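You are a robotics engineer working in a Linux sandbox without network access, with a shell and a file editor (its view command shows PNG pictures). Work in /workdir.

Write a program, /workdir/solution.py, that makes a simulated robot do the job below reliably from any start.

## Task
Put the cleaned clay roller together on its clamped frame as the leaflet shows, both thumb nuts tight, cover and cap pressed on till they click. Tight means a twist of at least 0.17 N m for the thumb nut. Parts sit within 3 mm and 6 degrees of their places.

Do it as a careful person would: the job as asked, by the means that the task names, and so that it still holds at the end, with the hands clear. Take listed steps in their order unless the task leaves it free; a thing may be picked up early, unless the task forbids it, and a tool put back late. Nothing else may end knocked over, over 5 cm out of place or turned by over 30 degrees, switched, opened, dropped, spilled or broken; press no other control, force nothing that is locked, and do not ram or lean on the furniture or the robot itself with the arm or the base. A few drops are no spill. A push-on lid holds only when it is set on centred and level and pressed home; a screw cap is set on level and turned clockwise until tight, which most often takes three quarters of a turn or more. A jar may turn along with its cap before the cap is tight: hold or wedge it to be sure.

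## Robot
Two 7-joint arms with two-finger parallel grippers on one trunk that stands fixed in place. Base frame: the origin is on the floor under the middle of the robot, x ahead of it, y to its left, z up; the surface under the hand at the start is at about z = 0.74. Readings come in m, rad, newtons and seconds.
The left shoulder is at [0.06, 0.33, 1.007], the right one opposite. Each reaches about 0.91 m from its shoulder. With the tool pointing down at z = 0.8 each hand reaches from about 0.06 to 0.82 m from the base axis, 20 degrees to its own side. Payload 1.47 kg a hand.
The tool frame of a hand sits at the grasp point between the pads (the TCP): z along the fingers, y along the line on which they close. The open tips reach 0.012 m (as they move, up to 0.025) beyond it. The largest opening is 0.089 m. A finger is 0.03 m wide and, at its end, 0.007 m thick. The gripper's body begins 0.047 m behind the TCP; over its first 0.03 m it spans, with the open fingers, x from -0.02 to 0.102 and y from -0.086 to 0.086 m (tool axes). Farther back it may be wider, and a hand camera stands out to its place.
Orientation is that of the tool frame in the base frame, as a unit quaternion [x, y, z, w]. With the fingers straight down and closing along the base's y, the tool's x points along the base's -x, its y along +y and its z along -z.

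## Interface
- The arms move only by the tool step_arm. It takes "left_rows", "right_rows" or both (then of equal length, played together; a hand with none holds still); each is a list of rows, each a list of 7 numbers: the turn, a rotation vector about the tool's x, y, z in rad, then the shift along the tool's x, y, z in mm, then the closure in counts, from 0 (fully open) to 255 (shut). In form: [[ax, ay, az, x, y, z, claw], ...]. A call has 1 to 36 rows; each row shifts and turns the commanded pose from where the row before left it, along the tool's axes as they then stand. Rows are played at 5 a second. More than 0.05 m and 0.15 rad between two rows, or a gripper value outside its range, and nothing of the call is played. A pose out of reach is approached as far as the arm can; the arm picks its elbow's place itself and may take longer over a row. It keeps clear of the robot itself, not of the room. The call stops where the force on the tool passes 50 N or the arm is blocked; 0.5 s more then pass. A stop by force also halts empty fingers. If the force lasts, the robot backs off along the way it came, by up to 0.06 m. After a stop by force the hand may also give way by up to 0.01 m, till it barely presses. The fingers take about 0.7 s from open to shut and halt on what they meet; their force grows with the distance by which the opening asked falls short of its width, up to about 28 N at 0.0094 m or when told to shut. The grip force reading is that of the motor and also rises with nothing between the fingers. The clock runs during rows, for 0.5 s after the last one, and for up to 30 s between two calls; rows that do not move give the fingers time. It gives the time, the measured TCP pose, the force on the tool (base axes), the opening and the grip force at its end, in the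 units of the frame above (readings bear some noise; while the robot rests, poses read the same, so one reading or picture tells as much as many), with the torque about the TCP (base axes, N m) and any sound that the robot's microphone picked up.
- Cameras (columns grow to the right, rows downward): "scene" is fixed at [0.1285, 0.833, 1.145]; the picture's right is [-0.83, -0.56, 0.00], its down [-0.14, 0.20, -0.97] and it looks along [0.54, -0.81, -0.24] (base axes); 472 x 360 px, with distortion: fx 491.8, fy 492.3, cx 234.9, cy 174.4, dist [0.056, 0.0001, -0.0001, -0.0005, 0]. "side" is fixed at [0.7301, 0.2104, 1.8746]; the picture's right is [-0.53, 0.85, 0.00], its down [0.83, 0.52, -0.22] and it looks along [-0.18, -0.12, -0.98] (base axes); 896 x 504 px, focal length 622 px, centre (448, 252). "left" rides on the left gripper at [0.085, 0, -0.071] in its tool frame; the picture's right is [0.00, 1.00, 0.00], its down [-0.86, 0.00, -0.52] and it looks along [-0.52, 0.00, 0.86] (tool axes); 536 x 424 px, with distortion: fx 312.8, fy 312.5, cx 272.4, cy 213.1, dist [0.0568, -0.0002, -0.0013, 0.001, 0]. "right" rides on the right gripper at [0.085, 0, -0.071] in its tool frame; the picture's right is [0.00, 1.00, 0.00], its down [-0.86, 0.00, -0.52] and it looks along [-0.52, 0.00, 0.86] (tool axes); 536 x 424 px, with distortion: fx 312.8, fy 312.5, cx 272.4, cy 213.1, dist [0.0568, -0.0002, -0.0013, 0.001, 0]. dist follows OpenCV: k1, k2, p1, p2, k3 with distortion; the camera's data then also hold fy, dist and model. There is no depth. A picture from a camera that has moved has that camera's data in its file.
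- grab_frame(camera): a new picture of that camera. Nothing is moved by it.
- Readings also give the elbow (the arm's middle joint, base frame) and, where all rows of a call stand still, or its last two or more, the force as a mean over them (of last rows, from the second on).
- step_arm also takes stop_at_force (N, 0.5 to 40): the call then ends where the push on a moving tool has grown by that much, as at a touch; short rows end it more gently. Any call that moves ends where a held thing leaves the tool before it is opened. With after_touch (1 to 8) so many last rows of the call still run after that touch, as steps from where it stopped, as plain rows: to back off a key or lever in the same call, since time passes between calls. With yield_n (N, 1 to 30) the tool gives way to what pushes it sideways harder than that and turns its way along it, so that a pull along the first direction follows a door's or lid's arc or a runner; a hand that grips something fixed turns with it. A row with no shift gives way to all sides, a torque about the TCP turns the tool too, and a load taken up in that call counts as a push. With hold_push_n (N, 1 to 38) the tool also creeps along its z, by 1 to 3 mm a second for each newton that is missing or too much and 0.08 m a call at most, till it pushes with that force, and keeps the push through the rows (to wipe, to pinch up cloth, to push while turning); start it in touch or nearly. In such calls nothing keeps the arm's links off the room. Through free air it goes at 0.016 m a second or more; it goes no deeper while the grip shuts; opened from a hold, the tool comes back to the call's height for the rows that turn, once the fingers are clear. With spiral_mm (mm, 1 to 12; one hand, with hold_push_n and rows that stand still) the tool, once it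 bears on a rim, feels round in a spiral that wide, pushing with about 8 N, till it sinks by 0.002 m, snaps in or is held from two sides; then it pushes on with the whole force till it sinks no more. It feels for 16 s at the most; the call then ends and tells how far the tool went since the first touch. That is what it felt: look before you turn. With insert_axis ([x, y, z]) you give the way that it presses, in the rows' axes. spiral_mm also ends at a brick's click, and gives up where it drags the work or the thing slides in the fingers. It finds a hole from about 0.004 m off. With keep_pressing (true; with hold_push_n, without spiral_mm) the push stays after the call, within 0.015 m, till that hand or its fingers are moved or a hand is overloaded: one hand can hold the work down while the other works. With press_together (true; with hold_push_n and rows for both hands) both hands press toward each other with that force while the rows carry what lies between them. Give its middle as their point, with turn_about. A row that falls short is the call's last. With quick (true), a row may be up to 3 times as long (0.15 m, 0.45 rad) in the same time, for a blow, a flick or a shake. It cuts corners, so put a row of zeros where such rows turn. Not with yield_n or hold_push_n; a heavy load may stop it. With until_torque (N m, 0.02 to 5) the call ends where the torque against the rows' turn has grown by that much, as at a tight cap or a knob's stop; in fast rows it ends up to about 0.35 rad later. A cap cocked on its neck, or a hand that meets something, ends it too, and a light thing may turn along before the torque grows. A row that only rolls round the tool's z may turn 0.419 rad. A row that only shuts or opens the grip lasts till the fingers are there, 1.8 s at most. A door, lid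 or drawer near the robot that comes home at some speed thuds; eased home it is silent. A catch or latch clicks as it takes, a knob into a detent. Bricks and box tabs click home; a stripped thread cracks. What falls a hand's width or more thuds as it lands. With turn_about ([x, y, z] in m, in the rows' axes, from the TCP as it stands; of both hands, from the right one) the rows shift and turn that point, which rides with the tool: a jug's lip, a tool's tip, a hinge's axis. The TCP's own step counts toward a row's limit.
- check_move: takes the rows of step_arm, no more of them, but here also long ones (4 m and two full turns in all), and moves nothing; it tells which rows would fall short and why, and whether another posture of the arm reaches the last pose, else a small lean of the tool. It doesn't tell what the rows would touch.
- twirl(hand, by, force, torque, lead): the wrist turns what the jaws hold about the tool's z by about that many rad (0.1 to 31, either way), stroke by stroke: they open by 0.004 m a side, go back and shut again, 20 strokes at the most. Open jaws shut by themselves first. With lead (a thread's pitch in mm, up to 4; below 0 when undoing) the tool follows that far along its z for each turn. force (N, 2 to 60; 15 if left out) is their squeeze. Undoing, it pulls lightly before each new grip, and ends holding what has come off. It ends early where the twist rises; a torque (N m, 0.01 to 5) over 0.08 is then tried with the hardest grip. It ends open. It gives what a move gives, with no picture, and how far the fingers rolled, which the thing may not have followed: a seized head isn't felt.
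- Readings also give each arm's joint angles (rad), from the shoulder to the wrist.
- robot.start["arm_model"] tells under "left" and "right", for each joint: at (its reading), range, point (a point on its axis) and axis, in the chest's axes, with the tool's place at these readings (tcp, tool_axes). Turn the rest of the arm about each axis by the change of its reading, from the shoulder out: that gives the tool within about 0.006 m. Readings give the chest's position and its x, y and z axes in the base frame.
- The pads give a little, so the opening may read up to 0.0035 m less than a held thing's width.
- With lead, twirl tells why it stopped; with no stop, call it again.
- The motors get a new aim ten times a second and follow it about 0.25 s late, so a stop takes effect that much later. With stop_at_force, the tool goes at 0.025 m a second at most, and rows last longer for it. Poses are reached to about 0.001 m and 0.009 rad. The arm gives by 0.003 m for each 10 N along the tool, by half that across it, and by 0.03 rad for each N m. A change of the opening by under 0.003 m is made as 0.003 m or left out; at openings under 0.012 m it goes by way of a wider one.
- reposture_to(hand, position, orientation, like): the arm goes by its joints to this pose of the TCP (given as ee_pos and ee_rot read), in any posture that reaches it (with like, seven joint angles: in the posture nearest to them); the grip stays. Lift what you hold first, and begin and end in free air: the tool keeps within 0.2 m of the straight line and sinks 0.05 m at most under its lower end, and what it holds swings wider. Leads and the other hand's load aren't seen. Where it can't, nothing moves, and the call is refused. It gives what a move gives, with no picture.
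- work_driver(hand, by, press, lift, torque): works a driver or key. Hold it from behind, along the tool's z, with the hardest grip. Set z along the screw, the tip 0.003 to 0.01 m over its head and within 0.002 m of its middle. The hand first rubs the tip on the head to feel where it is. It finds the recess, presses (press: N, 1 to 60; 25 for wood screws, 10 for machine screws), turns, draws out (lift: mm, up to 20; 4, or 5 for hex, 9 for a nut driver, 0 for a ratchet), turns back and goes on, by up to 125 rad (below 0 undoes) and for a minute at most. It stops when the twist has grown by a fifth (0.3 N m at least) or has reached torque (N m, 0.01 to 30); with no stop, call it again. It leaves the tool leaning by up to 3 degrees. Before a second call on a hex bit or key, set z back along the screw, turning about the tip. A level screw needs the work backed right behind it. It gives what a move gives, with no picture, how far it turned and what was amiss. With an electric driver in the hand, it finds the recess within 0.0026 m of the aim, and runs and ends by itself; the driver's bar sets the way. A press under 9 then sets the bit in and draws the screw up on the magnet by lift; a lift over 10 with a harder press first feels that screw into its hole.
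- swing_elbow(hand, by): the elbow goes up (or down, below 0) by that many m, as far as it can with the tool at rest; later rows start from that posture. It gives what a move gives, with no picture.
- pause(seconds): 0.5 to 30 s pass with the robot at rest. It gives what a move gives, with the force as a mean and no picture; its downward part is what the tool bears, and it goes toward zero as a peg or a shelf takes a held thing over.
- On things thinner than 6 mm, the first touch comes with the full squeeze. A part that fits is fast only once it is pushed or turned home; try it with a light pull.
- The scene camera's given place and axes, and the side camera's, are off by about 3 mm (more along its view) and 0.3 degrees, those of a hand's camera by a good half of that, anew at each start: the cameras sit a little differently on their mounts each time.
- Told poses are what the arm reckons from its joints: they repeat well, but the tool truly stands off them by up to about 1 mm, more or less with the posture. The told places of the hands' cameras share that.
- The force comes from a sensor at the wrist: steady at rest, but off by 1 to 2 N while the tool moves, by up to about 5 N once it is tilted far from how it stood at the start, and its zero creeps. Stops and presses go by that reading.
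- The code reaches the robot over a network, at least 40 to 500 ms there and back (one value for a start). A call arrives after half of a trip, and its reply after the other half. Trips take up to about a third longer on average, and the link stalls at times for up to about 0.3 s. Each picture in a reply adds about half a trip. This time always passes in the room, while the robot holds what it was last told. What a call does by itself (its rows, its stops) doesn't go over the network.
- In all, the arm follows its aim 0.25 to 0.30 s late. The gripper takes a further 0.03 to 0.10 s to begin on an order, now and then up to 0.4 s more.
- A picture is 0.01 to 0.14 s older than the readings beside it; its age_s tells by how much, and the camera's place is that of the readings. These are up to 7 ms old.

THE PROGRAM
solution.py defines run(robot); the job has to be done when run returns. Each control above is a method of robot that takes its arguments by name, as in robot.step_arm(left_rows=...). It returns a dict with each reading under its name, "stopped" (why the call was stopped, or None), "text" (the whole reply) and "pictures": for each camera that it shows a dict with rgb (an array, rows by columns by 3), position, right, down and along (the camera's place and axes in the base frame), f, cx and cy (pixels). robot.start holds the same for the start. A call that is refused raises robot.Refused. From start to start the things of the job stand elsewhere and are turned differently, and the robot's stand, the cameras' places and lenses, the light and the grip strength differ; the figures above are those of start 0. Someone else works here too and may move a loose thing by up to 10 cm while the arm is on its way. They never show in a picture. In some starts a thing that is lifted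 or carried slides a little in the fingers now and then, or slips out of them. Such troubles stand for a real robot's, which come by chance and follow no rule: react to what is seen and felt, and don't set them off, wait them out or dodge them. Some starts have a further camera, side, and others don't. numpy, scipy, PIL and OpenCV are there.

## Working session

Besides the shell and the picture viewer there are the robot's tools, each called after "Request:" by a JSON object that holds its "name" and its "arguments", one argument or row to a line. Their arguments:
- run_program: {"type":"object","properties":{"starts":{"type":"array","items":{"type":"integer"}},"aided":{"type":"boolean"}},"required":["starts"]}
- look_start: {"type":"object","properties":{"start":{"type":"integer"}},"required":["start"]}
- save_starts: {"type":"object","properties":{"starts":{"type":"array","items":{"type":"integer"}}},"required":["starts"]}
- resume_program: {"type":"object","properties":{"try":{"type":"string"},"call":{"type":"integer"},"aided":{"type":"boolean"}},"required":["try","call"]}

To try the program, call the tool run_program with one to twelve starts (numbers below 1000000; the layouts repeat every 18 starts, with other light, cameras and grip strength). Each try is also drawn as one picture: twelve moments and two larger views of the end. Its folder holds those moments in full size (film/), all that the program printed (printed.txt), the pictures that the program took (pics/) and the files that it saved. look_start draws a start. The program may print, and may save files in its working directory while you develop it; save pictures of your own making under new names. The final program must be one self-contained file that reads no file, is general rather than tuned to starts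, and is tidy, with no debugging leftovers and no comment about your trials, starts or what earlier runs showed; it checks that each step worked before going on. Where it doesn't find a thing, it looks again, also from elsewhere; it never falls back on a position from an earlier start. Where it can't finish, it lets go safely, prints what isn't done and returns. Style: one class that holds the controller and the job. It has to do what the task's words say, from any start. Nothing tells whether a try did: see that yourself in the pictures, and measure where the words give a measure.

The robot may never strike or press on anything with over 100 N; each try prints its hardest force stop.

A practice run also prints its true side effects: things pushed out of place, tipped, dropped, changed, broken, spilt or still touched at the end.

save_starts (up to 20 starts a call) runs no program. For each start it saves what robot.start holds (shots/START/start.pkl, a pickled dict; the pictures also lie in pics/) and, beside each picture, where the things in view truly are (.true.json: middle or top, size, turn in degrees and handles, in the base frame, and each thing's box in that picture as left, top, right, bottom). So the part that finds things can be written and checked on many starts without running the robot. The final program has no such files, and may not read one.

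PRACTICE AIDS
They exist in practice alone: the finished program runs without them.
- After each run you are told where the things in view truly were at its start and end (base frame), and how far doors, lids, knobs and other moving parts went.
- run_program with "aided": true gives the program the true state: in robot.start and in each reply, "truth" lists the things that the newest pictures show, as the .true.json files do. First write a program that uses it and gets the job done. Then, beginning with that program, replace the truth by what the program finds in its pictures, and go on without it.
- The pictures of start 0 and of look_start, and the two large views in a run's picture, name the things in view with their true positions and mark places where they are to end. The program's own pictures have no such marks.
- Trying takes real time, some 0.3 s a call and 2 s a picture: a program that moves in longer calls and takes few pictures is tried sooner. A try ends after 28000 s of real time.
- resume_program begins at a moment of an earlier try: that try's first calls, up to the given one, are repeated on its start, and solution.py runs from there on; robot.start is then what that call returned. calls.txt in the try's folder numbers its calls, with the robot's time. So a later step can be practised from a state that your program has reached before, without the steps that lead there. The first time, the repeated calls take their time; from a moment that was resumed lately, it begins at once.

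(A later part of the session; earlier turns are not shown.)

```bash
cd /workdir; cat src/d_hand.py src/e_see.py
```

```text
# ---------------------------------------------------------------- the hand

OPEN = 88.8
SLACK, SNUG = 9.0, 5.0  # the fingers open this much wider than the part, or at least that much
HOVER = 55.0  # the hand stops this far above a grasp to look
EASY, REGRASP = 7.0, 4.0  # the cost of a grasp that needs no second thought, and of setting a part down again
CAMERA_MOUNT = shift(85.0, 0, -70.5) @ turn(Y, -31.13) @ turn(Z, 90)
HAND_GROUPS = (slice(0, 4), 1.0), (slice(4, 10), 2.0), (slice(10, None), 2.5)  # boxes, and the room they need
SIGHT = unit((-0.29, 0, 0.957))  # a line of sight, in tool axes, that passes well clear of the fingers


def tip_reach(opening):
    """How far the fingertips stand beyond the TCP; their linkage swings on a circle."""
    return np.sqrt(55.0 ** 2 - (opening / 2 - 8.9) ** 2) - 30.0


def hand_boxes(opening):
    """Boxes (low corner, high corner) in tool axes that enclose the hand; the pads come first."""
    w, tip = opening / 2, tip_reach(opening)
    finger = [((-16, w, tip - 40), (16, w + 7, tip)),
              ((-9, w + 7, tip - 42), (9, w + 13, tip - 10)),
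              ((-15, min(w + 3, 16), -50), (15, w + 20, tip - 40)),
              ((-8, w + 20, tip - 60), (8, w + 34, tip - 46)),
              ((-8, w + 20, tip - 100), (8, min(w + 53, 88), tip - 58))]
    boxes = []
    for (x0, y0, z0), (x1, y1, z1) in finger:
        boxes += [((x0, y0, z0), (x1, y1, z1)), ((x0, -y1, z0), (x1, -y0, z1))]
    boxes += [((-25, -55, -80), (34, 55, -46)), ((-32, -55, -120), (36, 55, -80)),
              ((-38, -55, -180), (38, 55, -120)), ((-59, -18, -121), (-30, 18, -79)),
              ((36, -6, -128), (76, 6, -94)), ((73, -16, -102), (113, 16, -64))]
    return np.array(boxes, float)


def cropped(points, low, high):
    for axis in (2, 0, 1):
        points = points.compress((points[:, axis] > low[axis]) & (points[:, axis] < high[axis]), 0)
    return points


def box_gaps(boxes, points):
    """Signed distance from each box (rows) to each point (columns)."""
    x, y, z = (np.maximum(boxes[:, :1, k] - points[:, k], points[:, k] - boxes[:, 1:, k]) for k in range(3))
    outside = np.sqrt(np.maximum(x, 0) ** 2 + np.maximum(y, 0) ** 2 + np.maximum(z, 0) ** 2)
    return outside + np.minimum(np.maximum(np.maximum(x, y), z), 0)


def table_room(tools, opening):
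    """Gaps (8 at most) from the fingers, their links and the hand's body to the table, each by its scale."""
    boxes, up = hand_boxes(opening), tools[..., 2, :3]
    gaps = tools[..., 2, 3:] - (TABLE - 1) + up @ boxes.mean(1).T - np.abs(up) @ np.ptp(boxes, axis=1).T / 2
    return np.stack([gaps[..., group].min(-1, initial=8 * scale) / scale for group, scale in HAND_GROUPS], -1)


def hand_room(tool, opening, cloud, least):
    """The same gaps, to the table or the cloud; None if one is under the least."""
    boxes, gaps = hand_boxes(opening), table_room(tool, opening)
    middles, halves = apply(tool, boxes.mean(1)), np.ptp(boxes, axis=1) @ np.abs(tool[:3, :3]).T / 2
    for index, (group, scale) in enumerate(HAND_GROUPS):
        if gaps.min() >= least:
            near = cropped(cloud, (middles - halves)[group].min(0) - 8 * scale,
                           (middles + halves)[group].max(0) + 8 * scale)
            near = cropped(apply(inverse(tool), near), boxes[group, 0].min(0) - 8 * scale,
                           boxes[group, 1].max(0) + 8 * scale)
            gaps[index] = box_gaps(boxes[group], near).min(initial=gaps[index] * scale) / scale
    return gaps if gaps.min() >= least else None


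def crowding(gaps):
    """A cost that rises as the hand's gaps narrow."""
    return np.sum(np.where(gaps < 1.2, np.inf, 4 / np.maximum(gaps, 1.2) - 0.5), -1)


def behind_boxes(boxes, eye, points):
    """Which points a box hides from the eye."""
    rays = points - eye
    spans = (boxes[:, :, None] - eye) / np.where(np.abs(rays) < 1e-9, 1e-9, rays)
    enter, leave = spans.min(1).max(2), spans.max(1).min(2)
    return ((enter < leave) & (enter > 0) & (enter < 1)).any(0)


@functools.cache
def holds(model):
    """The ways to hold this part: their widths, costs, skews and levers (from the pads to the centre of gravity),
    and for each the tool's poses (in the part's axes) that its symmetry makes alike.
    A hold far from the part's axis is wholly skew, since a push would tip the part."""
    period, found = model.symmetry or 15, []
    alike = np.array([turn(Z, spin) for spin in range(0, 360, period)])
    for rank, stretch in enumerate(model.bands):
        spine = np.linspace((*stretch.at, stretch.bottom), (*stretch.at, stretch.top), 30)
        tip, length, boxes = tip_reach(stretch.width), stretch.top - stretch.bottom, hand_boxes(stretch.width + 4)
        axes = np.array([shift(*spine.mean(0)) @ turn(Z, spin) for spin in stretch.spins or range(0, period, 15)])
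        for pitch, aside, depth in itertools.product(range(-165, 181, 15), (0, -5, 5, -10, 10),
                                                     (0, 1.25, 2.5, 4, 6, 9, 12)):
            grasps = axes @ downward(0, pitch) @ shift(-aside, 0, depth - tip)
            x, _, z = apply(inverse(grasps[0]), spine).T
            touch = np.clip((tip - z - 0.5) / 2.5, 0, 1) * np.clip((15 - np.abs(x)) / 3, 0, 1)
            contact = length * touch.mean()
            if contact > 2.5:
                cost = rank + (aside / 10) ** 2 + 2.5 * max(min(length - 1.75, 14) / contact - 1, 0) + 0.02 * depth
                skew = abs(pitch) + abs(aside) / 10 if abs(stretch.at[0]) < 10 else 180
                lever = model.balance - np.average(spine, 0, touch)
                clear = [box_gaps(boxes, apply(inverse(grasp), model.cloud)).min() > 1.2
                         for grasp in grasps[:None if period == 360 else 1]]
                found += [(stretch.width, cost, skew, lever @ grasp[:3, :3], alike @ grasp)
                          for grasp in grasps[np.resize(clear, len(grasps))]]
    return Record(**dict(zip(('widths', 'costs', 'skews', 'levers', 'grasps'), map(np.array, zip(*found)))))


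def swing_cost(model, tools):
    """For all holds, with the tool at these poses, a cost that rises as the part's weight would swing it."""
    return (model.weight * np.cross(holds(model).levers[:, None], tools[..., 2, :3])[..., 1] / 35) ** 4


def tilt_cost(tools):
    """A cost that rises as the fingers leave the vertical, or close along a slope."""
    slope, tilt = np.abs(tools[..., 2, 1]), np.degrees(np.arccos(np.clip(-tools[..., 2, 2], -1, 1)))
    return np.where((tilt < 66) & (slope < 0.35), 0.25 * (tilt / 15) ** 1.5 + 20 * slope ** 2, np.inf)


def best_leg(source, target):
    """The cheapest hand and hold to take a part from one station to another."""
    while True:
        costs = source.costs + target.costs
        side, hold = np.unravel_index(np.argmin(costs), costs.shape)
        rough = [station for station in (target, source) if hold not in station.grasps]
        if not rough or costs[side, hold] == np.inf:
            return Record(cost=costs[side, hold], side=side, hold=hold)
        rough[0].work_out(hold)


def link(start, levels, seat, direct):
    """Gives the start and each stopover the station to go on to, on a lower level, and the cost of the way ahead."""
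    targets, options = [seat], [seat.costs]
    for level in (*levels, [start]):
        if start in level and not direct:
            options[0] = seat.costs + np.inf
        least, choice = np.min(options, 0), np.argmin(options, 0)
        for stop in level:
            costs = stop.rest.costs + least
            stop.following, stop.ahead = targets[choice.flat[np.argmin(costs)]], costs.min()
        targets += level
        options += [stop.costs + stop.ahead + stop.toll for stop in level]


# ---------------------------------------------------------------- the arm

HANDS = 'left', 'right'
MIDDLE = np.array([430.0, 0, 0])  # of both arms' reach
ARM_LENGTH, WRIST_BACK, WRIST_ASIDE = 649.0, 247.0, 76.0


def wrist_of(shoulder, tools):
    """The wrist's centre, and the twist of its last joint (0 with the camera facing away)."""
    axes = tools[..., :3, :3]
    flange = tools[..., :3, 3] - WRIST_BACK * axes[..., 2]
    away = unit(np.einsum('...i,...ij', flange - shoulder, axes) * (1, 1, 0))
    return (flange - WRIST_ASIDE * np.einsum('...ij,...j', axes, away),
            -np.degrees(np.arctan2(away[..., 1], away[..., 0])))


def tool_at(shoulder, position, axis, twist):
    """The tool's pose at this position, pointing along axis, with that twist of the wrist."""
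    across = unit(np.cross(axis, position - shoulder))
    pose = shift(*position)
    pose[:3, :3] = np.c_[np.cross(across, axis), across, axis]
    return pose @ turn(Z, twist)


def strain(shoulder, tools):
    """A cost that rises toward the limits of the arm's reach and of its wrist."""
    wrist, twist = wrist_of(shoulder, tools)
    slack = ARM_LENGTH - np.linalg.norm(wrist - shoulder, axis=-1)
    excess = np.maximum([45 - slack, slack - 430, np.abs(twist) - 130], 0)
    return np.where((slack > 6) & (slack < 500) & (np.abs(twist) < 166), np.sum((excess / 25) ** 2, 0), np.inf)


def arm_room(shoulder, tool, cloud):
    """The gap between the cloud and the wrist or the forearm, taken at its lowest."""
    wrist = wrist_of(shoulder, tool)[0]
    spine = np.r_[np.linspace(tool[:3, 3] - 190 * tool[:3, 2], tool[:3, 3] - WRIST_BACK * tool[:3, 2], 2),
                  np.linspace(wrist, (wrist + shoulder) / 2, 7)]
    high = cloud[cloud[:, 2] > spine[:, 2].min() - 80]
    return np.linalg.norm(high - spine[:, None], axis=2).min(initial=spine[:, 2].min() - TABLE) - 55


def eased(path, stride=45.0):
    """Poses along path(0 to 1), one for each row, starting and ending gently."""
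    fine = [path(share) for share in np.linspace(0, 1, 13)]
    effort = 12 * max(max(distance(a, b) / stride, angle_between(a, b) / 7.5) for a, b in zip(fine, fine[1:]))
    return [path(s * s * (3 - 2 * s)) for s in np.linspace(0, 1, int(1.5 * effort) + 3)[1:]]


def straight(start, goal, stride=45.0):
    return eased(lambda share: blend(start, goal, share), stride)


def rows_along(poses, claw):
    return [[*map(float, spin_between(a, b)), *map(float, apply(inverse(a), b[:3, 3])), claw]
            for a, b in zip(poses, poses[1:])]


# ---------------------------------------------------------------- pictures

SWELL = 0.2  # how much larger or smaller than its model a part may look
EVIDENCE = 100  # how many independent measurements the edge points of one fit are worth


def told_camera(picture):
    pose = shift(*1000 * np.array(picture['position']))
    pose[:3, :3] = Rotation.from_matrix(np.c_[picture['right'], picture['down'], picture['along']]).as_matrix()
    return pose


def gradients(rgb, blur):
    """The picture smoothed, its colour gradients, and the brightness to measure them against."""
    smooth = cv2.GaussianBlur(np.asarray(rgb, np.float32), (0, 0), blur)
    return Record(rgb=smooth, level=cv2.GaussianBlur(smooth.mean(2), (0, 0), 2.0)[..., None] + 30,
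                  slopes=[cv2.Scharr(smooth, -1, *order, scale=1 / 32) for order in ((1, 0), (0, 1))])


def make_shot(picture, tool, opening):
    """A hand camera's picture with its gradients, its lens and the state of the hand."""
    lens = np.array([[picture['f'], 0, picture['cx']],
                     [0, picture.get('fy', picture['f']), picture['cy']], [0, 0, 1.0]])
    return Record(**vars(gradients(picture['rgb'], 0.7)), tool=tool, opening=opening, lens=lens,
                  dist=np.array(picture.get('dist', [0] * 5), float))


def project(shot, points):
    local = (points - shot.pose[:3, 3]) @ shot.pose[:3, :3]
    depth = np.maximum(local[..., 2], 1.0)
    x, y = np.clip(local[..., 0] / depth, -3, 3), np.clip(local[..., 1] / depth, -3, 3)
    k1, k2, p1, p2, k3 = shot.dist
    r = x * x + y * y
    gain = 1 + r * (k1 + r * (k2 + r * k3))
    u = x * gain + 2 * p1 * x * y + p2 * (r + 2 * x * x)
    v = y * gain + 2 * p2 * x * y + p1 * (r + 2 * y * y)
    return np.stack([u, v], -1) * shot.lens.diagonal()[:2] + shot.lens[:2, 2]


def on_level(shot, pixels, z):
    """Where the rays through these pixels meet the level plane at height z."""
    flat = cv2.undistortPoints(np.array(pixels, float).reshape(-1, 1, 2), shot.lens, shot.dist)[:, 0]
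    rays = np.c_[flat, np.ones(len(flat))] @ shot.pose[:3, :3].T
    return shot.pose[:3, 3] + rays * ((z - shot.pose[2, 3]) / np.minimum(rays[:, 2:], -1e-3))


def sample(image, pixels):
    flat = pixels.reshape(-1, 2).astype(np.float32)
    rows = np.resize(flat, (len(flat) // 1024 + 1, 1024, 2))
    values = cv2.remap(image, rows, None, cv2.INTER_LINEAR, borderMode=cv2.BORDER_REPLICATE)
    return values.reshape(-1, image.shape[2])[:len(flat)].reshape(pixels.shape[:-1] + image.shape[2:])


def in_view(shot, points, margin=0.5):
    """Which points lie in the picture and are not hidden by the fingers."""
    pixels = project(shot, points)
    seen = np.all((pixels > 3) & (pixels < np.array(shot.rgb.shape[1::-1]) - 4), 1)
    seen &= (points - shot.pose[:3, 3]) @ shot.pose[:3, 2] > 20
    to_tool = inverse(shot.tool)
    fingers = hand_boxes(shot.opening)[:-3] + np.array([[-margin], [margin]])
    seen[seen] = ~behind_boxes(fingers, apply(to_tool, shot.pose[:3, 3]), apply(to_tool, points[seen]))
    return seen


def hidden_by(model, pose, eye, points, start=0.6):
    """Which points the model, standing at this pose, hides from the eye."""
    to_model = inverse(pose)
    points = apply(to_model, points)
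    rays = unit(apply(to_model, eye) - points)
    spans = (np.array([model.low, model.high])[:, None] - points) / np.where(rays == 0, 1e-9, rays)
    enter, leave = np.maximum(spans.min(0).max(1), start), spans.max(0).min(1)
    hidden = enter < leave
    steps = enter[hidden, None] + (leave - enter)[hidden, None] * np.linspace(0, 1, 36) ** 1.6
    hidden[hidden] = inside(model.solids, points[hidden, None] + rays[hidden, None] * steps[..., None]).any(1)
    return hidden


def visible(shot, points, others):
    seen = in_view(shot, points)
    for model, pose in others:
        seen[seen] = ~hidden_by(model, pose, shot.pose[:3, 3], points[seen])
    return seen


def facing_edges(model, eye):
    """Points, directions and outward normals of the edges that the eye sees (model axes), and which are outlines."""
    facing = np.einsum('nkj,nj->nk', model.edges[:, 2:], eye - model.edges[:, 0]) > 0
    outline = facing[:, 0] != facing[:, 1]
    chosen = np.flatnonzero(outline | (model.sharp & facing[:, 0]))
    lifted = model.edges[chosen, 0] + 0.15 * (model.edges[chosen, 2] + model.edges[chosen, 3])
    chosen = chosen[~hidden_by(model, np.eye(4), eye, lifted)]
    return model.edges[chosen, 0], model.edges[chosen, 1], unit(model.edges[chosen, 2:].sum(1)), outline[chosen]


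def facing_skin(model, eye, count=200):
    """Some of the surface points that the eye sees (model axes), and their colours."""
    chosen = np.flatnonzero(np.sum(model.normals * unit(eye - model.skin), 1) > 0.4)
    chosen = np.random.default_rng(0).permutation(chosen)[:count]
    chosen = chosen[~hidden_by(model, np.eye(4), eye, model.skin[chosen] + 2.5 * model.normals[chosen])]
    return model.skin[chosen], model.colours[chosen]


def in_sight(facing, model, pose, shot, others=()):
    """Those of the model's facing edges or skin that show in the picture."""
    found = facing(model, apply(inverse(pose), shot.pose[:3, 3]))
    seen = visible(shot, apply(pose, found[0]), others)
    return [values[seen] for values in found]


def picture_normals(shot, points, directions):
    pixels = project(shot, points)
    along = unit(project(shot, points + 0.1 * directions) - pixels)
    return pixels, np.stack([along[..., 1], -along[..., 0]], -1)


def edge_strength(shot, pixels, normals):
    """The colour gradient across an edge with these normals, less a share of that along it."""
    dx, dy = (sample(slope, pixels) for slope in shot.slopes)
    across = np.linalg.norm(dx * normals[..., :1] + dy * normals[..., 1:], axis=-1)
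    along = np.linalg.norm(dy * normals[..., :1] - dx * normals[..., 1:], axis=-1)
    return np.maximum(across - 0.7 * along, 0)


def nearest_edges(shot, pixels, normals, reach):
    """For each pixel the offset, along its normal, of the likeliest edge, and its clearness (0 to 1)."""
    offsets = np.arange(-reach - 0.5, reach + 0.6, 0.5)
    strength = edge_strength(shot, pixels[:, None] + offsets[:, None] * normals[:, None], normals[:, None])
    before, here, after = strength[:, :-2], strength[:, 1:-1], strength[:, 2:]
    contrast = here / sample(shot.level, pixels)
    clearness = np.where((here >= before) & (here > after), contrast ** 2 / (contrast ** 2 + 0.04 ** 2), 0)
    best = np.argmax(clearness * np.exp(-0.8 * (offsets[1:-1] / reach) ** 2), 1)
    pick = np.arange(len(pixels)), best
    fine = 0.25 * (after - before)[pick] / np.maximum((2 * here - before - after)[pick], 1e-6)
    return offsets[1:-1][best] + np.clip(fine, -0.25, 0.25), clearness[pick]


def fit(model, pose, shots, spread, reaches=(5, 3, 2, 1.5), axes=np.eye(3), others=(), pivot=None):
    """Aligns the model's edges with the pictures'. spread tells how far the given pose may be off along and about
    the axes; blur and bevels may also swell or shrink the part. Returns the pose and the share of edges seen."""
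    basis = np.c_[np.kron(np.eye(2), axes) * np.array(spread, float), np.zeros(6)]
    centre = apply(pose, model.centre if pivot is None else pivot)
    state, support = np.zeros(7), 0.0
    for reach in reaches:
        current = nudged(pose, basis @ state, centre)
        slopes, offsets, weights, outlines = [], [], [], []
        for shot in shots:
            points, directions, outward, outline = in_sight(facing_edges, model, current, shot, others)
            if len(points) < 8:
                continue
            points, swell = apply(current, points + SWELL * state[6] * outward), SWELL * outward @ current[:3, :3].T
            pixels, normals = picture_normals(shot, points, directions @ current[:3, :3].T)
            offset, clearness = nearest_edges(shot, pixels, normals, reach)
            push = np.stack([np.sum((project(shot, points + 0.1 * axis) - pixels) * normals, 1) * 10
                             for axis in np.eye(3)], 1)
            lever = points - centre - (basis @ state)[:3]
            slopes.append(np.c_[np.c_[push, np.radians(np.cross(lever, push))] @ basis[:, :6], np.sum(push * swell, 1)])
            offsets.append(offset)
            weights.append(clearness)
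            outlines.append(outline)
        if not slopes:
            return pose, 0.0
        slopes, offsets, weights, outlines = map(np.concatenate, (slopes, offsets, weights, outlines))
        step = np.zeros(7)
        for scale in (reach, reach / 2, reach / 3, reach / 4):
            trust = weights / (1 + ((offsets - slopes @ step) / scale) ** 2) ** 2 * EVIDENCE / len(weights)
            step = np.linalg.solve(slopes.T @ (slopes * trust[:, None]) + np.eye(7),
                                   slopes.T @ (trust * offsets) - state)
        state += step
        support = np.average(weights * np.exp(-((offsets - slopes @ step) / 1.1) ** 2),
                             weights=np.where(outlines, 1.0, 0.5))
    return nudged(pose, basis @ state, centre), support


def finger_outline(opening):
    """Points and directions (tool axes) along the straight outlines of both fingers."""
    lines = [((16, 6.85, -4), (16, 6.85, -16)), ((15, 2.5, -1.15), (15, 6, -1.15)),
             ((11, 0.05, -0.95), (-11, 0.05, -0.95)), ((-14.65, 0.05, -5), (-14.65, 0.05, -34))]
    base = np.array([0, opening / 2, tip_reach(opening)])
    points = np.concatenate([np.linspace(a, b, 16) + base for a, b in lines])
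    directions = np.repeat([unit(np.subtract(b, a)) for a, b in lines], 16, axis=0)
    return (np.concatenate([points, points * (1, -1, 1)]),
            np.concatenate([directions, directions * (1, -1, 1)]))


def calibrate(shots):
    """The camera's true seat on the hand, from where the fingers show in its pictures.
    The last unknown is by how many pixels the lens's blur makes them look thinner."""
    spread = np.array([1.6, 1.6, 1.6, 0.16, 0.16, 0.16, 0.5])
    outlines = [finger_outline(shot.opening) for shot in shots]

    def camera(values):
        return Record(pose=nudged(CAMERA_MOUNT, values[:6], CAMERA_MOUNT[:3, 3]), lens=shots[0].lens,
                      dist=shots[0].dist)

    def misfit(values, points, found, normals, weights, scale):
        errors = np.sum((project(camera(values), points) - found) * normals, 1) + values[6]
        return np.r_[1.5 * weights * errors / np.sqrt(len(shots) * np.hypot(1, errors / scale)), values / spread]

    values = np.zeros(7)
    for reach in (14, 9, 5, 3, 2, 2):
        marks = []
        for shot, (points, directions) in zip(shots, outlines):
            pixels, normals = picture_normals(camera(values), points, directions)
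            offsets, clearness = nearest_edges(shot, pixels, normals, reach)
            found = pixels + offsets[:, None] * normals
            before, after = (sample(shot.rgb, found + side * normals).max(1) for side in (-2.5, 2.5))
            dark_on_light = np.minimum(before, after) < 0.6 * np.maximum(before, after)
            marks.append((points, found, normals * np.sign(after - before)[:, None], clearness * dark_on_light))
        values = least_squares(misfit, values, args=(*map(np.concatenate, zip(*marks)), reach / 8)).x
    return camera(values).pose
```

```bash
cd /workdir; cat src/f_find.py
```

```text
# ---------------------------------------------------------------- finding things

# Shades of each material: log(red / green), log(green / blue) and log(brightness), less the table's.
SHADES = {'table': [(0, 0, 0.05), (0, 0.02, -0.3)],
          'ground': [(0, 0, 0.05), (0, 0.02, -0.3), (0.03, 0.05, -0.7), (0.23, 0.37, -0.05)],
          'paper': [(0.02, 0.1, 0.35), (0.03, 0.12, 0.1)],
          'wood': [(0.23, 0.37, -0.05), (0.14, 0.2, 0.1), (0.27, 0.4, -0.6)],
          'brass': [(-0.02, 0.17, 0.35), (0.05, 0.35, 0.3), (0.12, 0.55, 0.15), (0.24, 0.7, -0.2),
                    (0.2, 0.58, -0.5), (0.28, 0.8, -0.85), (0.35, 1, -1.3), (0.43, 1.05, -0.9), (0.52, 1.35, -0.7)],
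          'ivory': [(0, 0.09, 0.4), (0.03, 0.15, 0.15), (0.07, 0.2, -0.3), (0.1, 0.2, -0.7)],
          'brown': [(0.26, 0.28, -0.3), (0.3, 0.34, -0.8), (0.3, 0.36, -1.3)],
          'pink': [(0.67, -0.35, 0.05), (0.48, -0.25, 0.1), (0.38, -0.21, 0.12), (0.65, -0.3, -0.6),
                   (0.77, -0.33, -0.35), (0.85, -0.32, -0.8), (0.85, -0.3, -1.15)],
          'green': [(-0.32, 0.1, -0.15), (-0.2, 0.05, 0.1), (-0.28, 0.1, -0.7)],
          'black': [(0.02, 0, -0.8), (0.06, 0.06, -1.3), (0.1, 0.1, -1.8), (0.18, 0.22, -1.4)],
          'steel': [(0, 0, 0.4), (0, 0.02, -0.15), (0.06, 0.1, -0.57), (0.26, 0.4, -0.45)]}
SHADE_SPREAD = np.array([0.09, 0.14, 0.3], np.float32)
DOUBTFUL, LIKELY, CLEAR, SURE = 0.22, 0.3, 0.34, 0.45  # credits of a sighting
SURVEY = [(540, 590), (430, 400), (640, 400), (640, 130), (430, 130),
          (430, -140), (640, -140), (640, -410), (430, -410), (540, -600)]
LOOKOUTS = list(itertools.product((420, 660), (520, 270, 20, -230, -480, -700)))
MAP_CORNER, MAP_CELL, MAP_SHAPE = (100, -900), 3, (330, 600)
LEDGES = 0.0, 11.5, 20.3, 29.5, 150.0  # the table, the frame's foot, the parts board, the cheek, the side plate


def shades_of(rgb):
    red, green, blue = np.moveaxis(np.log(rgb + 6), -1, 0)
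    return np.stack([red - green, green - blue, (red + green + blue) / 3], -1)


def commonest_shade(shades, guess):
    """The centre of the cluster of shades that lies nearest to the guess."""
    for width in (0.1, 0.07, 0.05, 0.04, 0.04):
        weights = np.exp(-np.sum(((shades - guess) / (width, width, 0.5)) ** 2, 1))
        guess = (weights @ shades + 20 * guess) / (weights.sum() + 20)
    return guess


def likeness(shot, pixels, material):
    """How much (0 to 1) the picture looks like that material at these pixels."""
    shades = (shades_of(sample(shot.rgb, pixels)) - shot.grey)[..., None, :]
    return np.exp(-0.5 * np.min(np.sum(((shades - SHADES[material]) / SHADE_SPREAD) ** 2, -1), -1))


def pixel_grid(shot, spacing):
    height, width = shot.rgb.shape[:2]
    return np.mgrid[4:width - 4:spacing, 4:height - 4:spacing].reshape(2, -1).T


def colour_match(model, pose, shots, others=()):
    """The share of the model's surface in view that has its colour in the pictures."""
    matches = [[]]
    for shot in shots:
        points, colours = in_sight(facing_skin, model, pose, shot, others)
        pixels = project(shot, apply(pose, points))
        matches += [likeness(shot, pixels[colours == colour], colour) for colour in set(colours)]
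    matches = np.concatenate(matches)
    return matches.sum() / (len(matches) + 10)


def resting(model, stance):
    """The model's pose when it rests on the table in this stance, its centre over the origin."""
    pose = turn(X, stance[0]) @ turn(Z, stance[1]) @ shift(*-model.centre)
    return shift(z=TABLE - (apply(pose, model.cloud)[:, 2].min() if stance[0] else -model.centre[2])) @ pose


@functools.cache
def set_downs(model):
    """(toll, stance as set down, stance at rest): a part may be let go tipped, as long as it falls back."""
    found = [(0, stance, stance) for stance in model.stances]
    for tilt, side in sorted({(tilt, side) for tilt, own in model.stances for _, side in model.stances
                              if tilt == 0 or tilt < 180 and side == own}):
        heights = [apply(resting(model, (tilt + extra, side)), model.skin.mean(0))[2] for extra in range(6, 90, 3)]
        brink = 6 + 3 * np.argmax(np.diff(heights) < 0)
        found += [(4 * share ** 2, (tilt + share * brink, side), (tilt, side)) for share in (0.35, 0.55, 0.75)]
    return found


def cells(points):
    """Indices of these points in a map of the table."""
    return tuple(np.clip((points[..., k] - MAP_CORNER[k]) // MAP_CELL, 0, MAP_SHAPE[k] - 1).astype(int)
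                 for k in (0, 1))


def height_map(things):
    heights = np.zeros(MAP_SHAPE, np.float32)
    for model, pose in things:
        points = apply(pose, model.cloud)
        np.maximum.at(heights, cells(points), points[:, 2] - TABLE)
    return cv2.morphologyEx(heights, cv2.MORPH_CLOSE, np.ones((3, 3)))


def ledges(others):
    """Heights over the table at which a thing may stand, each with a map of where it can."""
    heights = height_map([other for other in others if other[0] in (FRAME, BOARD, PLATE)])
    return [(level, cv2.dilate(np.uint8(np.abs(heights - level) < 3), np.ones((7, 7))) > 0) for level in LEDGES]


def edge_match(shot, view, grain, points, directions):
    """How well (0 to 1) edges at these points agree with the gradients of a blurred view."""
    pixels, normals = picture_normals(shot, points, directions)
    contrast = grain * edge_strength(view, pixels, normals) / sample(view.level, pixels)[..., 0]
    return contrast / (contrast + 0.03)


def grain_of(model, shot, centre):
    """The blur (pixels) at which the model still shows its shape."""
    size = 20 if model in ROLLERS else model.radius
    return max(size * shot.lens[0, 0] / np.linalg.norm(shot.pose[:3, 3] - centre) / 13, 1)


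def open_spots(shot, pixels, z, floors, others, area):
    """Where these pixels' rays reach that height over a floor, as far as no known thing is in the way."""
    if not len(pixels):
        return np.zeros((0, 3))
    spots = [on_level(shot, pixels, z + level) for level, _ in floors]
    unclaimed = visible(shot, on_level(shot, pixels, TABLE), [other for other in others if other[0].bands])
    spots = np.concatenate([points[where[cells(points)] & unclaimed] for points, (_, where) in zip(spots, floors)])
    middle, radius = area or (shot.pose[:3, 3], 700)
    spots = spots[np.hypot(*(spots - middle).T[:2]) < radius]
    return spots[visible(shot, spots, others)]


def streaks(model, stance, shot, floors, others, area):
    """A roller on its side shines in a streak between darker flanks; gives the best (score, pose) pairs by that."""
    light = np.log(shot.rgb.min(2) + 6)
    pixels = pixel_grid(shot, 3)
    glint = sample(cv2.morphologyEx(light, cv2.MORPH_TOPHAT, np.ones((31, 31)))[..., None], pixels)[:, 0]
    spots = open_spots(shot, pixels[glint > 0.25], TABLE + 17, floors, others, area)
    spins = np.array([turn(Z, yaw) @ turn(X, 90) for yaw in range(0, 180, 3)])
    spot, spin = np.indices((len(spots), len(spins))).reshape(2, -1)
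    for along, kept in ((np.arange(-40, 41, 40), 6000), (np.arange(-78, 79, 4), 300)):
        grid = np.array(list(itertools.product((0, -8.5, 8.5), [0], along)))
        points = np.array([apply(pose, grid) for pose in spins])[spin] + spots[spot, None]
        middle, *flanks = np.split(sample(light[..., None], project(shot, points))[..., 0], 3, 1)
        ridge = np.tanh(2 * (middle - np.max(flanks, 0)))
        scores = np.where(np.abs(along) < 50, ridge, -0.5 * np.maximum(ridge, 0)).mean(1)
        best = np.argsort(-scores)[:kept]
        scores, spot, spin = scores[best], spot[best], spin[best]
    found = [(score, shift(*spots[i] - 6 * Z) @ spins[k] @ shift(z=-64)) for score, i, k in zip(scores, spot, spin)]
    return [(score, polish(model, pose @ shift(z=64) @ turn(Y, yaw) @ shift(z=-64), [shot], (0, 0, 30, 0, 0, 45),
                           neighbours(model, pose, others), pose[:3, :3]))
            for score, pose in distinct(model, found, 3) for yaw in (0, 180)]


def sweep(model, stance, shot, floors, others, area):
    """Tries a resting pose at every heading on all that has its colour; gives the best (score, pose) pairs."""
    eye = apply(inverse(stance), (0, 0, TABLE + 370))
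    edges, directions, *_ = facing_edges(model, eye)
    skin, colours = facing_skin(model, eye, 600)
    inland = np.linalg.norm(skin[:, None] - edges, axis=2).min(1) * (colours == model.colour)
    anchor = apply(stance, skin[np.argmax(inland)])
    grain = grain_of(model, shot, on_level(shot, shot.lens[:2, 2], TABLE)[0])
    view = gradients(shot.rgb, grain)
    pixels = pixel_grid(shot, 1.3 * grain)
    pixels = pixels[likeness(shot, pixels, model.colour) > np.maximum(likeness(shot, pixels, 'table'), 0.25)]
    spots = open_spots(shot, pixels, anchor[2], floors, others, area)
    period = model.symmetry if abs(stance[2, 2]) > 0.9 else 360
    spins = [turn(Z, yaw) @ shift(*-anchor) @ stance for yaw in np.arange(0, period or 1, 7.5)]
    spot, spin = np.indices((len(spots), len(spins))).reshape(2, -1)
    scores, random = np.zeros(len(spot)), np.random.default_rng(0)

    def placed(points):
        return np.array([apply(pose, points) for pose in spins])[spin] + spots[spot, None]

    for samples, kept in ((6, 12000), (14, 2000), (40, 300), (100, 300)):
        picked = random.integers(len(edges), size=samples)
        points = placed(edges[picked])
        scores += edge_match(shot, view, grain, points, placed(edges[picked] + directions[picked]) - points).sum(1)
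        picked = random.integers(len(skin), size=samples // 2)
        for colour in set(colours[picked]):
            scores += likeness(shot, project(shot, placed(skin[picked][colours[picked] == colour])), colour).sum(1)
        best = np.argsort(-scores)[:kept]
        scores, spot, spin = scores[best], spot[best], spin[best]
    return distinct(model, [(score / 240, shift(*spots[i]) @ spins[k]) for score, i, k in zip(scores, spot, spin)], 4)


def best_of(scored):
    return max(scored, key=lambda pair: pair[0], default=(0.0, None))


def distinct(model, scored, count):
    """The best of these (score, pose) pairs that differ from one another."""
    chosen = []
    for score, pose in sorted(scored, key=lambda pair: -pair[0]):
        marks = apply(pose, model.centre + model.radius * np.array([0 * Z, Z, X * (model.symmetry == 360)]))
        if all(np.linalg.norm(marks - other, axis=1).max() > 0.35 * model.radius for *_, other in chosen):
            chosen.append((score, pose, marks))
            if len(chosen) == count:
                break
    return [(score, pose) for score, pose, _ in chosen]


def polish(model, pose, shots, reach, others=(), axes=np.eye(3), pivot=None, effort=1):
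    """Searches for a better pose within that reach (along and about the axes), in ever finer rounds."""
    basis, random = np.kron(np.eye(2), axes) * np.array(reach, float), np.random.default_rng(0)
    centre = apply(pose, model.centre if pivot is None else pivot)
    views = []
    for shot in shots:
        points, directions, *_ = in_sight(facing_edges, model, pose, shot, others)
        skin, colours = in_sight(facing_skin, model, pose, shot, others)
        if len(points) > 15:
            picked, grain = random.integers(len(points), size=70), min(grain_of(model, shot, centre), 3)
            views.append((shot, gradients(shot.rgb, grain), grain, apply(pose, points[picked]),
                          directions[picked] @ pose[:3, :3].T, apply(pose, skin[colours == model.colour][:25])))
    states = np.r_[np.zeros((1, 6)), random.uniform(-1, 1, (700 * effort, 6))]
    for scatter in (0.2, 0.1, 0.05, 0.0):
        twists = states @ basis.T
        spins, scores = Rotation.from_rotvec(np.radians(twists[:, 3:])).as_matrix(), np.zeros(len(states))

        def moved(points):
            return (points - centre) @ spins.transpose(0, 2, 1) + (centre + twists[:, None, :3])

        for shot, view, grain, points, directions, skin in views:
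            scores += edge_match(shot, view, grain, moved(points), directions).sum(1)
            scores += likeness(shot, project(shot, moved(skin)), model.colour).sum(1)
        best = states[np.argsort(-scores)[:12 * effort]]
        states = np.clip(np.r_[best, random.normal(np.repeat(best, 16, 0), scatter)], -1, 1)
    return nudged(pose, basis @ best[0], centre) if views else pose


def credit(model, pose, shots, support, others):
    """How sure (0 to 1) it is that the model stands at this pose, by its edges and its colours."""
    return support * np.sqrt(colour_match(model, pose, shots, others))


def neighbours(model, pose, others):
    centre = apply(pose, model.centre)
    return [(other, place) for other, place in others
            if np.linalg.norm(apply(place, other.centre) - centre) < other.radius + model.radius + 90]


def plausible(model, pose, shots, others):
    """Whether the model would stand clear of the other things, with bare table or one of them around it."""
    others, points = neighbours(model, pose, others), apply(pose, model.coarse)
    centre = apply(pose, model.centre)
    core, rim = points - 3 * unit(points - centre), points + 9 * unit((points - centre) * (1, 1, 0))
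    for other, place in others:
        if (inside(other.solids, apply(inverse(place), core)).mean() > 0.25
                or other.bands and model.bands and np.linalg.norm(apply(place, other.centre) - centre) < 15):
            return False
    parts = [other for other in others if other[0].bands and model.bands]
    if not any(visible(shot, on_level(shot, project(shot, centre), TABLE + 1), parts) for shot in shots) and parts:
        return False
    rim[:, 2] = TABLE + 0.5
    around = [likeness(shot, project(shot, rim[visible(shot, rim, [(model, pose), *others])]), 'ground')
              for shot in shots]
    return model in (FRAME, PLATE) or np.mean(np.concatenate([np.ones(8), *around]) > 0.3) > 0.6


def grounded(model, pose, eye):
    """The pose moved along the line of sight until the model's lowest point is on the nearest ledge."""
    gaps = apply(pose, model.cloud)[:, 2].min() - TABLE - np.array(LEDGES)
    ray = apply(pose, model.centre) - eye
    return shift(*-ray / ray[2] * np.clip(min(gaps, key=abs), -6, 6)) @ pose


def flipped(model, pose, axis, degrees):
    """The pose turned about one of the model's own axes through its centre."""
    return pose @ shift(*model.centre) @ turn(axis, degrees) @ shift(*-model.centre)


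def squared(model, pose):
    """A round part that lies on its side is rolled until its x axis is level."""
    return pose if model.symmetry else pose @ turn(Z, -roll_of(pose))


def sunk(model, pose):
    return max(TABLE - apply(pose, model.cloud)[:, 2].min(), 0)


def examine(model, pose, shots, others, reach):
    """Settles a pose that may be off by that reach, or turned to a like heading. Gives (credit, pose)."""
    near = neighbours(model, pose, others)
    seeing = [shot for shot in shots if in_view(shot, apply(pose, model.coarse)).mean() > 0.3]
    if not seeing:
        return 0.0, pose
    level = abs(pose[2, 2]) > 0.9
    spin = 16 if model is GEAR else 10 if model.symmetry or not level else 0
    starts = [(pose, 0.25, 0.2) if level else (pose, 0.4, 8)]
    if model is PLATE:
        starts = [(shift(*pose[:2, 3], TABLE) @ turn(Z, heading(pose)), 0.25, 0.2), (pose, 3, 12)]
    results = []
    for start, lift, tipping in starts:
        tries = [start]
        if reach:
            start = polish(model, start, seeing, (reach, reach, 4 * (lift - 0.25), tipping, tipping, spin), near)
            tries = [flipped(model, start, Z, yaw) for yaw in model.twins]
        if reach and model in ROLLERS and not level:  # its shine may draw it aside
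            tries += [shift(*aside * np.cross(Z, pose[:3, 2])) @ place for place, asides
                      in ((pose, (-3, 0, 3)), (start, (-5, 5))) for aside in asides]
        for twin in tries:
            for _ in range(1 if level else 2):
                twin = twin if level else grounded(model, twin, seeing[-1].pose[:3, 3])
                twin, support = fit(model, twin, seeing, (3, 3, lift, tipping / 2, tipping / 2, spin / 2), others=near)
            odd = max(min(abs(lean(twin) - tilt) for tilt, _ in (UPRIGHT, *model.stances)) - 15, 0)
            trust = 1 - 0.02 * lift - 0.03 * sunk(model, twin) - 0.02 * odd
            results.append((trust * credit(model, twin, seeing, support, near), squared(model, twin)))
    return best_of(results)


def shares_seen(model, pose, shots, others):
    """How much of the model each picture would show."""
    return [visible(shot, apply(pose, model.coarse), neighbours(model, pose, others)).mean() + 0.01 for shot in shots]


def locate(model, shots, others, stances, area=None):
    """The likeliest places of such a thing as (credit, pose) pairs; what is partly out of view counts less.
    An area (middle, radius) narrows the search."""
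    floors = ledges(others)[:None if model.bands else 1]
    found = []
    for stance in stances:
        propose = streaks if model in ROLLERS else sweep
        guesses = [guess for shot in shots
                   for guess in propose(model, resting(model, stance), shot, floors, others, area)]
        found += [examine(model, pose, shots, others, 13) for _, pose in distinct(model, guesses, 6)]
    return [(score * np.any([in_view(shot, apply(pose, model.coarse)) for shot in shots], 0).mean()
             * min(max(shares_seen(model, pose, shots, others)) / 0.5, 1), pose)
            for score, pose in found if plausible(model, pose, shots, others)]


def weigh(model, pose, shots, others):
    """The mean credit of a pose in these pictures, each counting by how much of the model it shows."""
    others = neighbours(model, pose, others)
    shares = shares_seen(model, pose, shots, others)
    fits = [fit(model, pose, [shot], [0.4] * 6, (2, 1.5), others=others) for shot in shots]
    credits = [credit(model, near, [shot], support, others) for shot, (near, support) in zip(shots, fits)]
    return np.average(credits, weights=shares) * min(max(shares) / 0.5, 1) * (1 - 0.03 * sunk(model, pose))


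def make_out(model, guess, seats, shots, others):
    """The likeliest (credit, pose) of a part in close pictures, whether it rests in a stance or lies aslant."""
    guesses = [guess, *seats] + [flipped(model, guess, X, 180)] * (INVERTED in model.stances)
    found = [examine(model, pose, shots, others, 5) for pose in guesses]
    found += locate(model, shots, others, model.stances, (apply(guess, model.centre), 50 + model.radius))
    scored = [(weigh(model, pose, shots, others), pose) for _, pose in distinct(model, found, 5)]
    reach = np.array([5, 5, 8] + [min(700 / model.radius, 35)] * 3)
    for count in (4, 2):
        for _, pose in distinct(model, scored, count):
            near = neighbours(model, pose, others)
            for scale, effort in ((1, 10 - count), (0.6, 3), (0.3, 2)):
                pose = polish(model, pose, shots, scale * reach, near, effort=effort)
            for yaw in model.twins:
                twin = fit(model, flipped(model, pose, Z, yaw), shots, (2, 2, 2, 5, 5, 5), others=near)[0]
                scored.append((0.9 * weigh(model, twin, shots, near), squared(model, twin)))
    return best_of(scored)


def at_seat(model, pose, seat):
    error = inverse(seat) @ pose
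    return (np.linalg.norm(np.maximum(error[:3, 3], (-np.inf, -np.inf, 0))) < 3 and lean(error) < 6
            and (model.symmetry != 360 or abs(heading(error)) < 6))


def map_points(z):
    x, y = (np.indices(MAP_SHAPE) + 0.5) * MAP_CELL + np.reshape(MAP_CORNER, (2, 1, 1))
    return np.dstack([x, y, np.full(MAP_SHAPE, z)])


def material_maps(shots, z, materials):
    """For each material a map of its mean likeness at height z; 0 where no picture shows."""
    points = map_points(z).reshape(-1, 3)
    sums, counts = np.zeros((len(materials), len(points)), np.float32), np.zeros(len(points), np.float32)
    for shot in shots:
        seen = in_view(shot, points, 2)
        sums[:, seen] += [likeness(shot, project(shot, points[seen]), material) for material in materials]
        counts += seen
    return (sums / np.maximum(counts, 1)).reshape(-1, *MAP_SHAPE)


def leaflet_pose(contrast, frame, shots):
    """Finds the leaflet by the line behind the frame where the table gives way to paper, then by its edges."""
    strip = np.array(list(itertools.product(range(-210, 211, 20), (-12, -7.5, -3, 3, 7.5, 12), [0])))
    spots = frame[:3, 3] + list(itertools.product(range(100, 400, 2), range(-200, 201, 10), [0]))
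    yaws = np.arange(-114, -65, 2)
    scores = np.array([contrast[cells(spots[:, None] + apply(turn(Z, yaw), strip))] @ np.sign(strip[:, 1])
                       for yaw in yaws])
    yaw, spot = np.unravel_index(np.argmax(scores), scores.shape)
    pose = shift(*spots[spot]) @ turn(Z, yaws[yaw]) @ turn(X, 60)
    pose = fit(SHEET, pose, shots, (1, 8, 1, 0.2, 0.2, 2), (9, 6, 3, 2), pivot=np.zeros(3))[0]
    ends = np.array(list(itertools.product((-210, 210), range(10, 300, 10), [0])))

    def brighter_inside(pose):
        total = 0.0
        for shot in shots:
            seen = ends[in_view(shot, apply(pose, ends))]
            inner, outer = (shades_of(sample(shot.rgb, project(shot, apply(pose, seen * (scale, 1, 1)))))[:, 2]
                            for scale in (0.985, 1.015))
            total += np.clip(inner - outer, -0.2, 0.2).sum()
        return total

    return max((pose @ shift(aside) for aside in range(-40, 41, 2)), key=brighter_inside)
```

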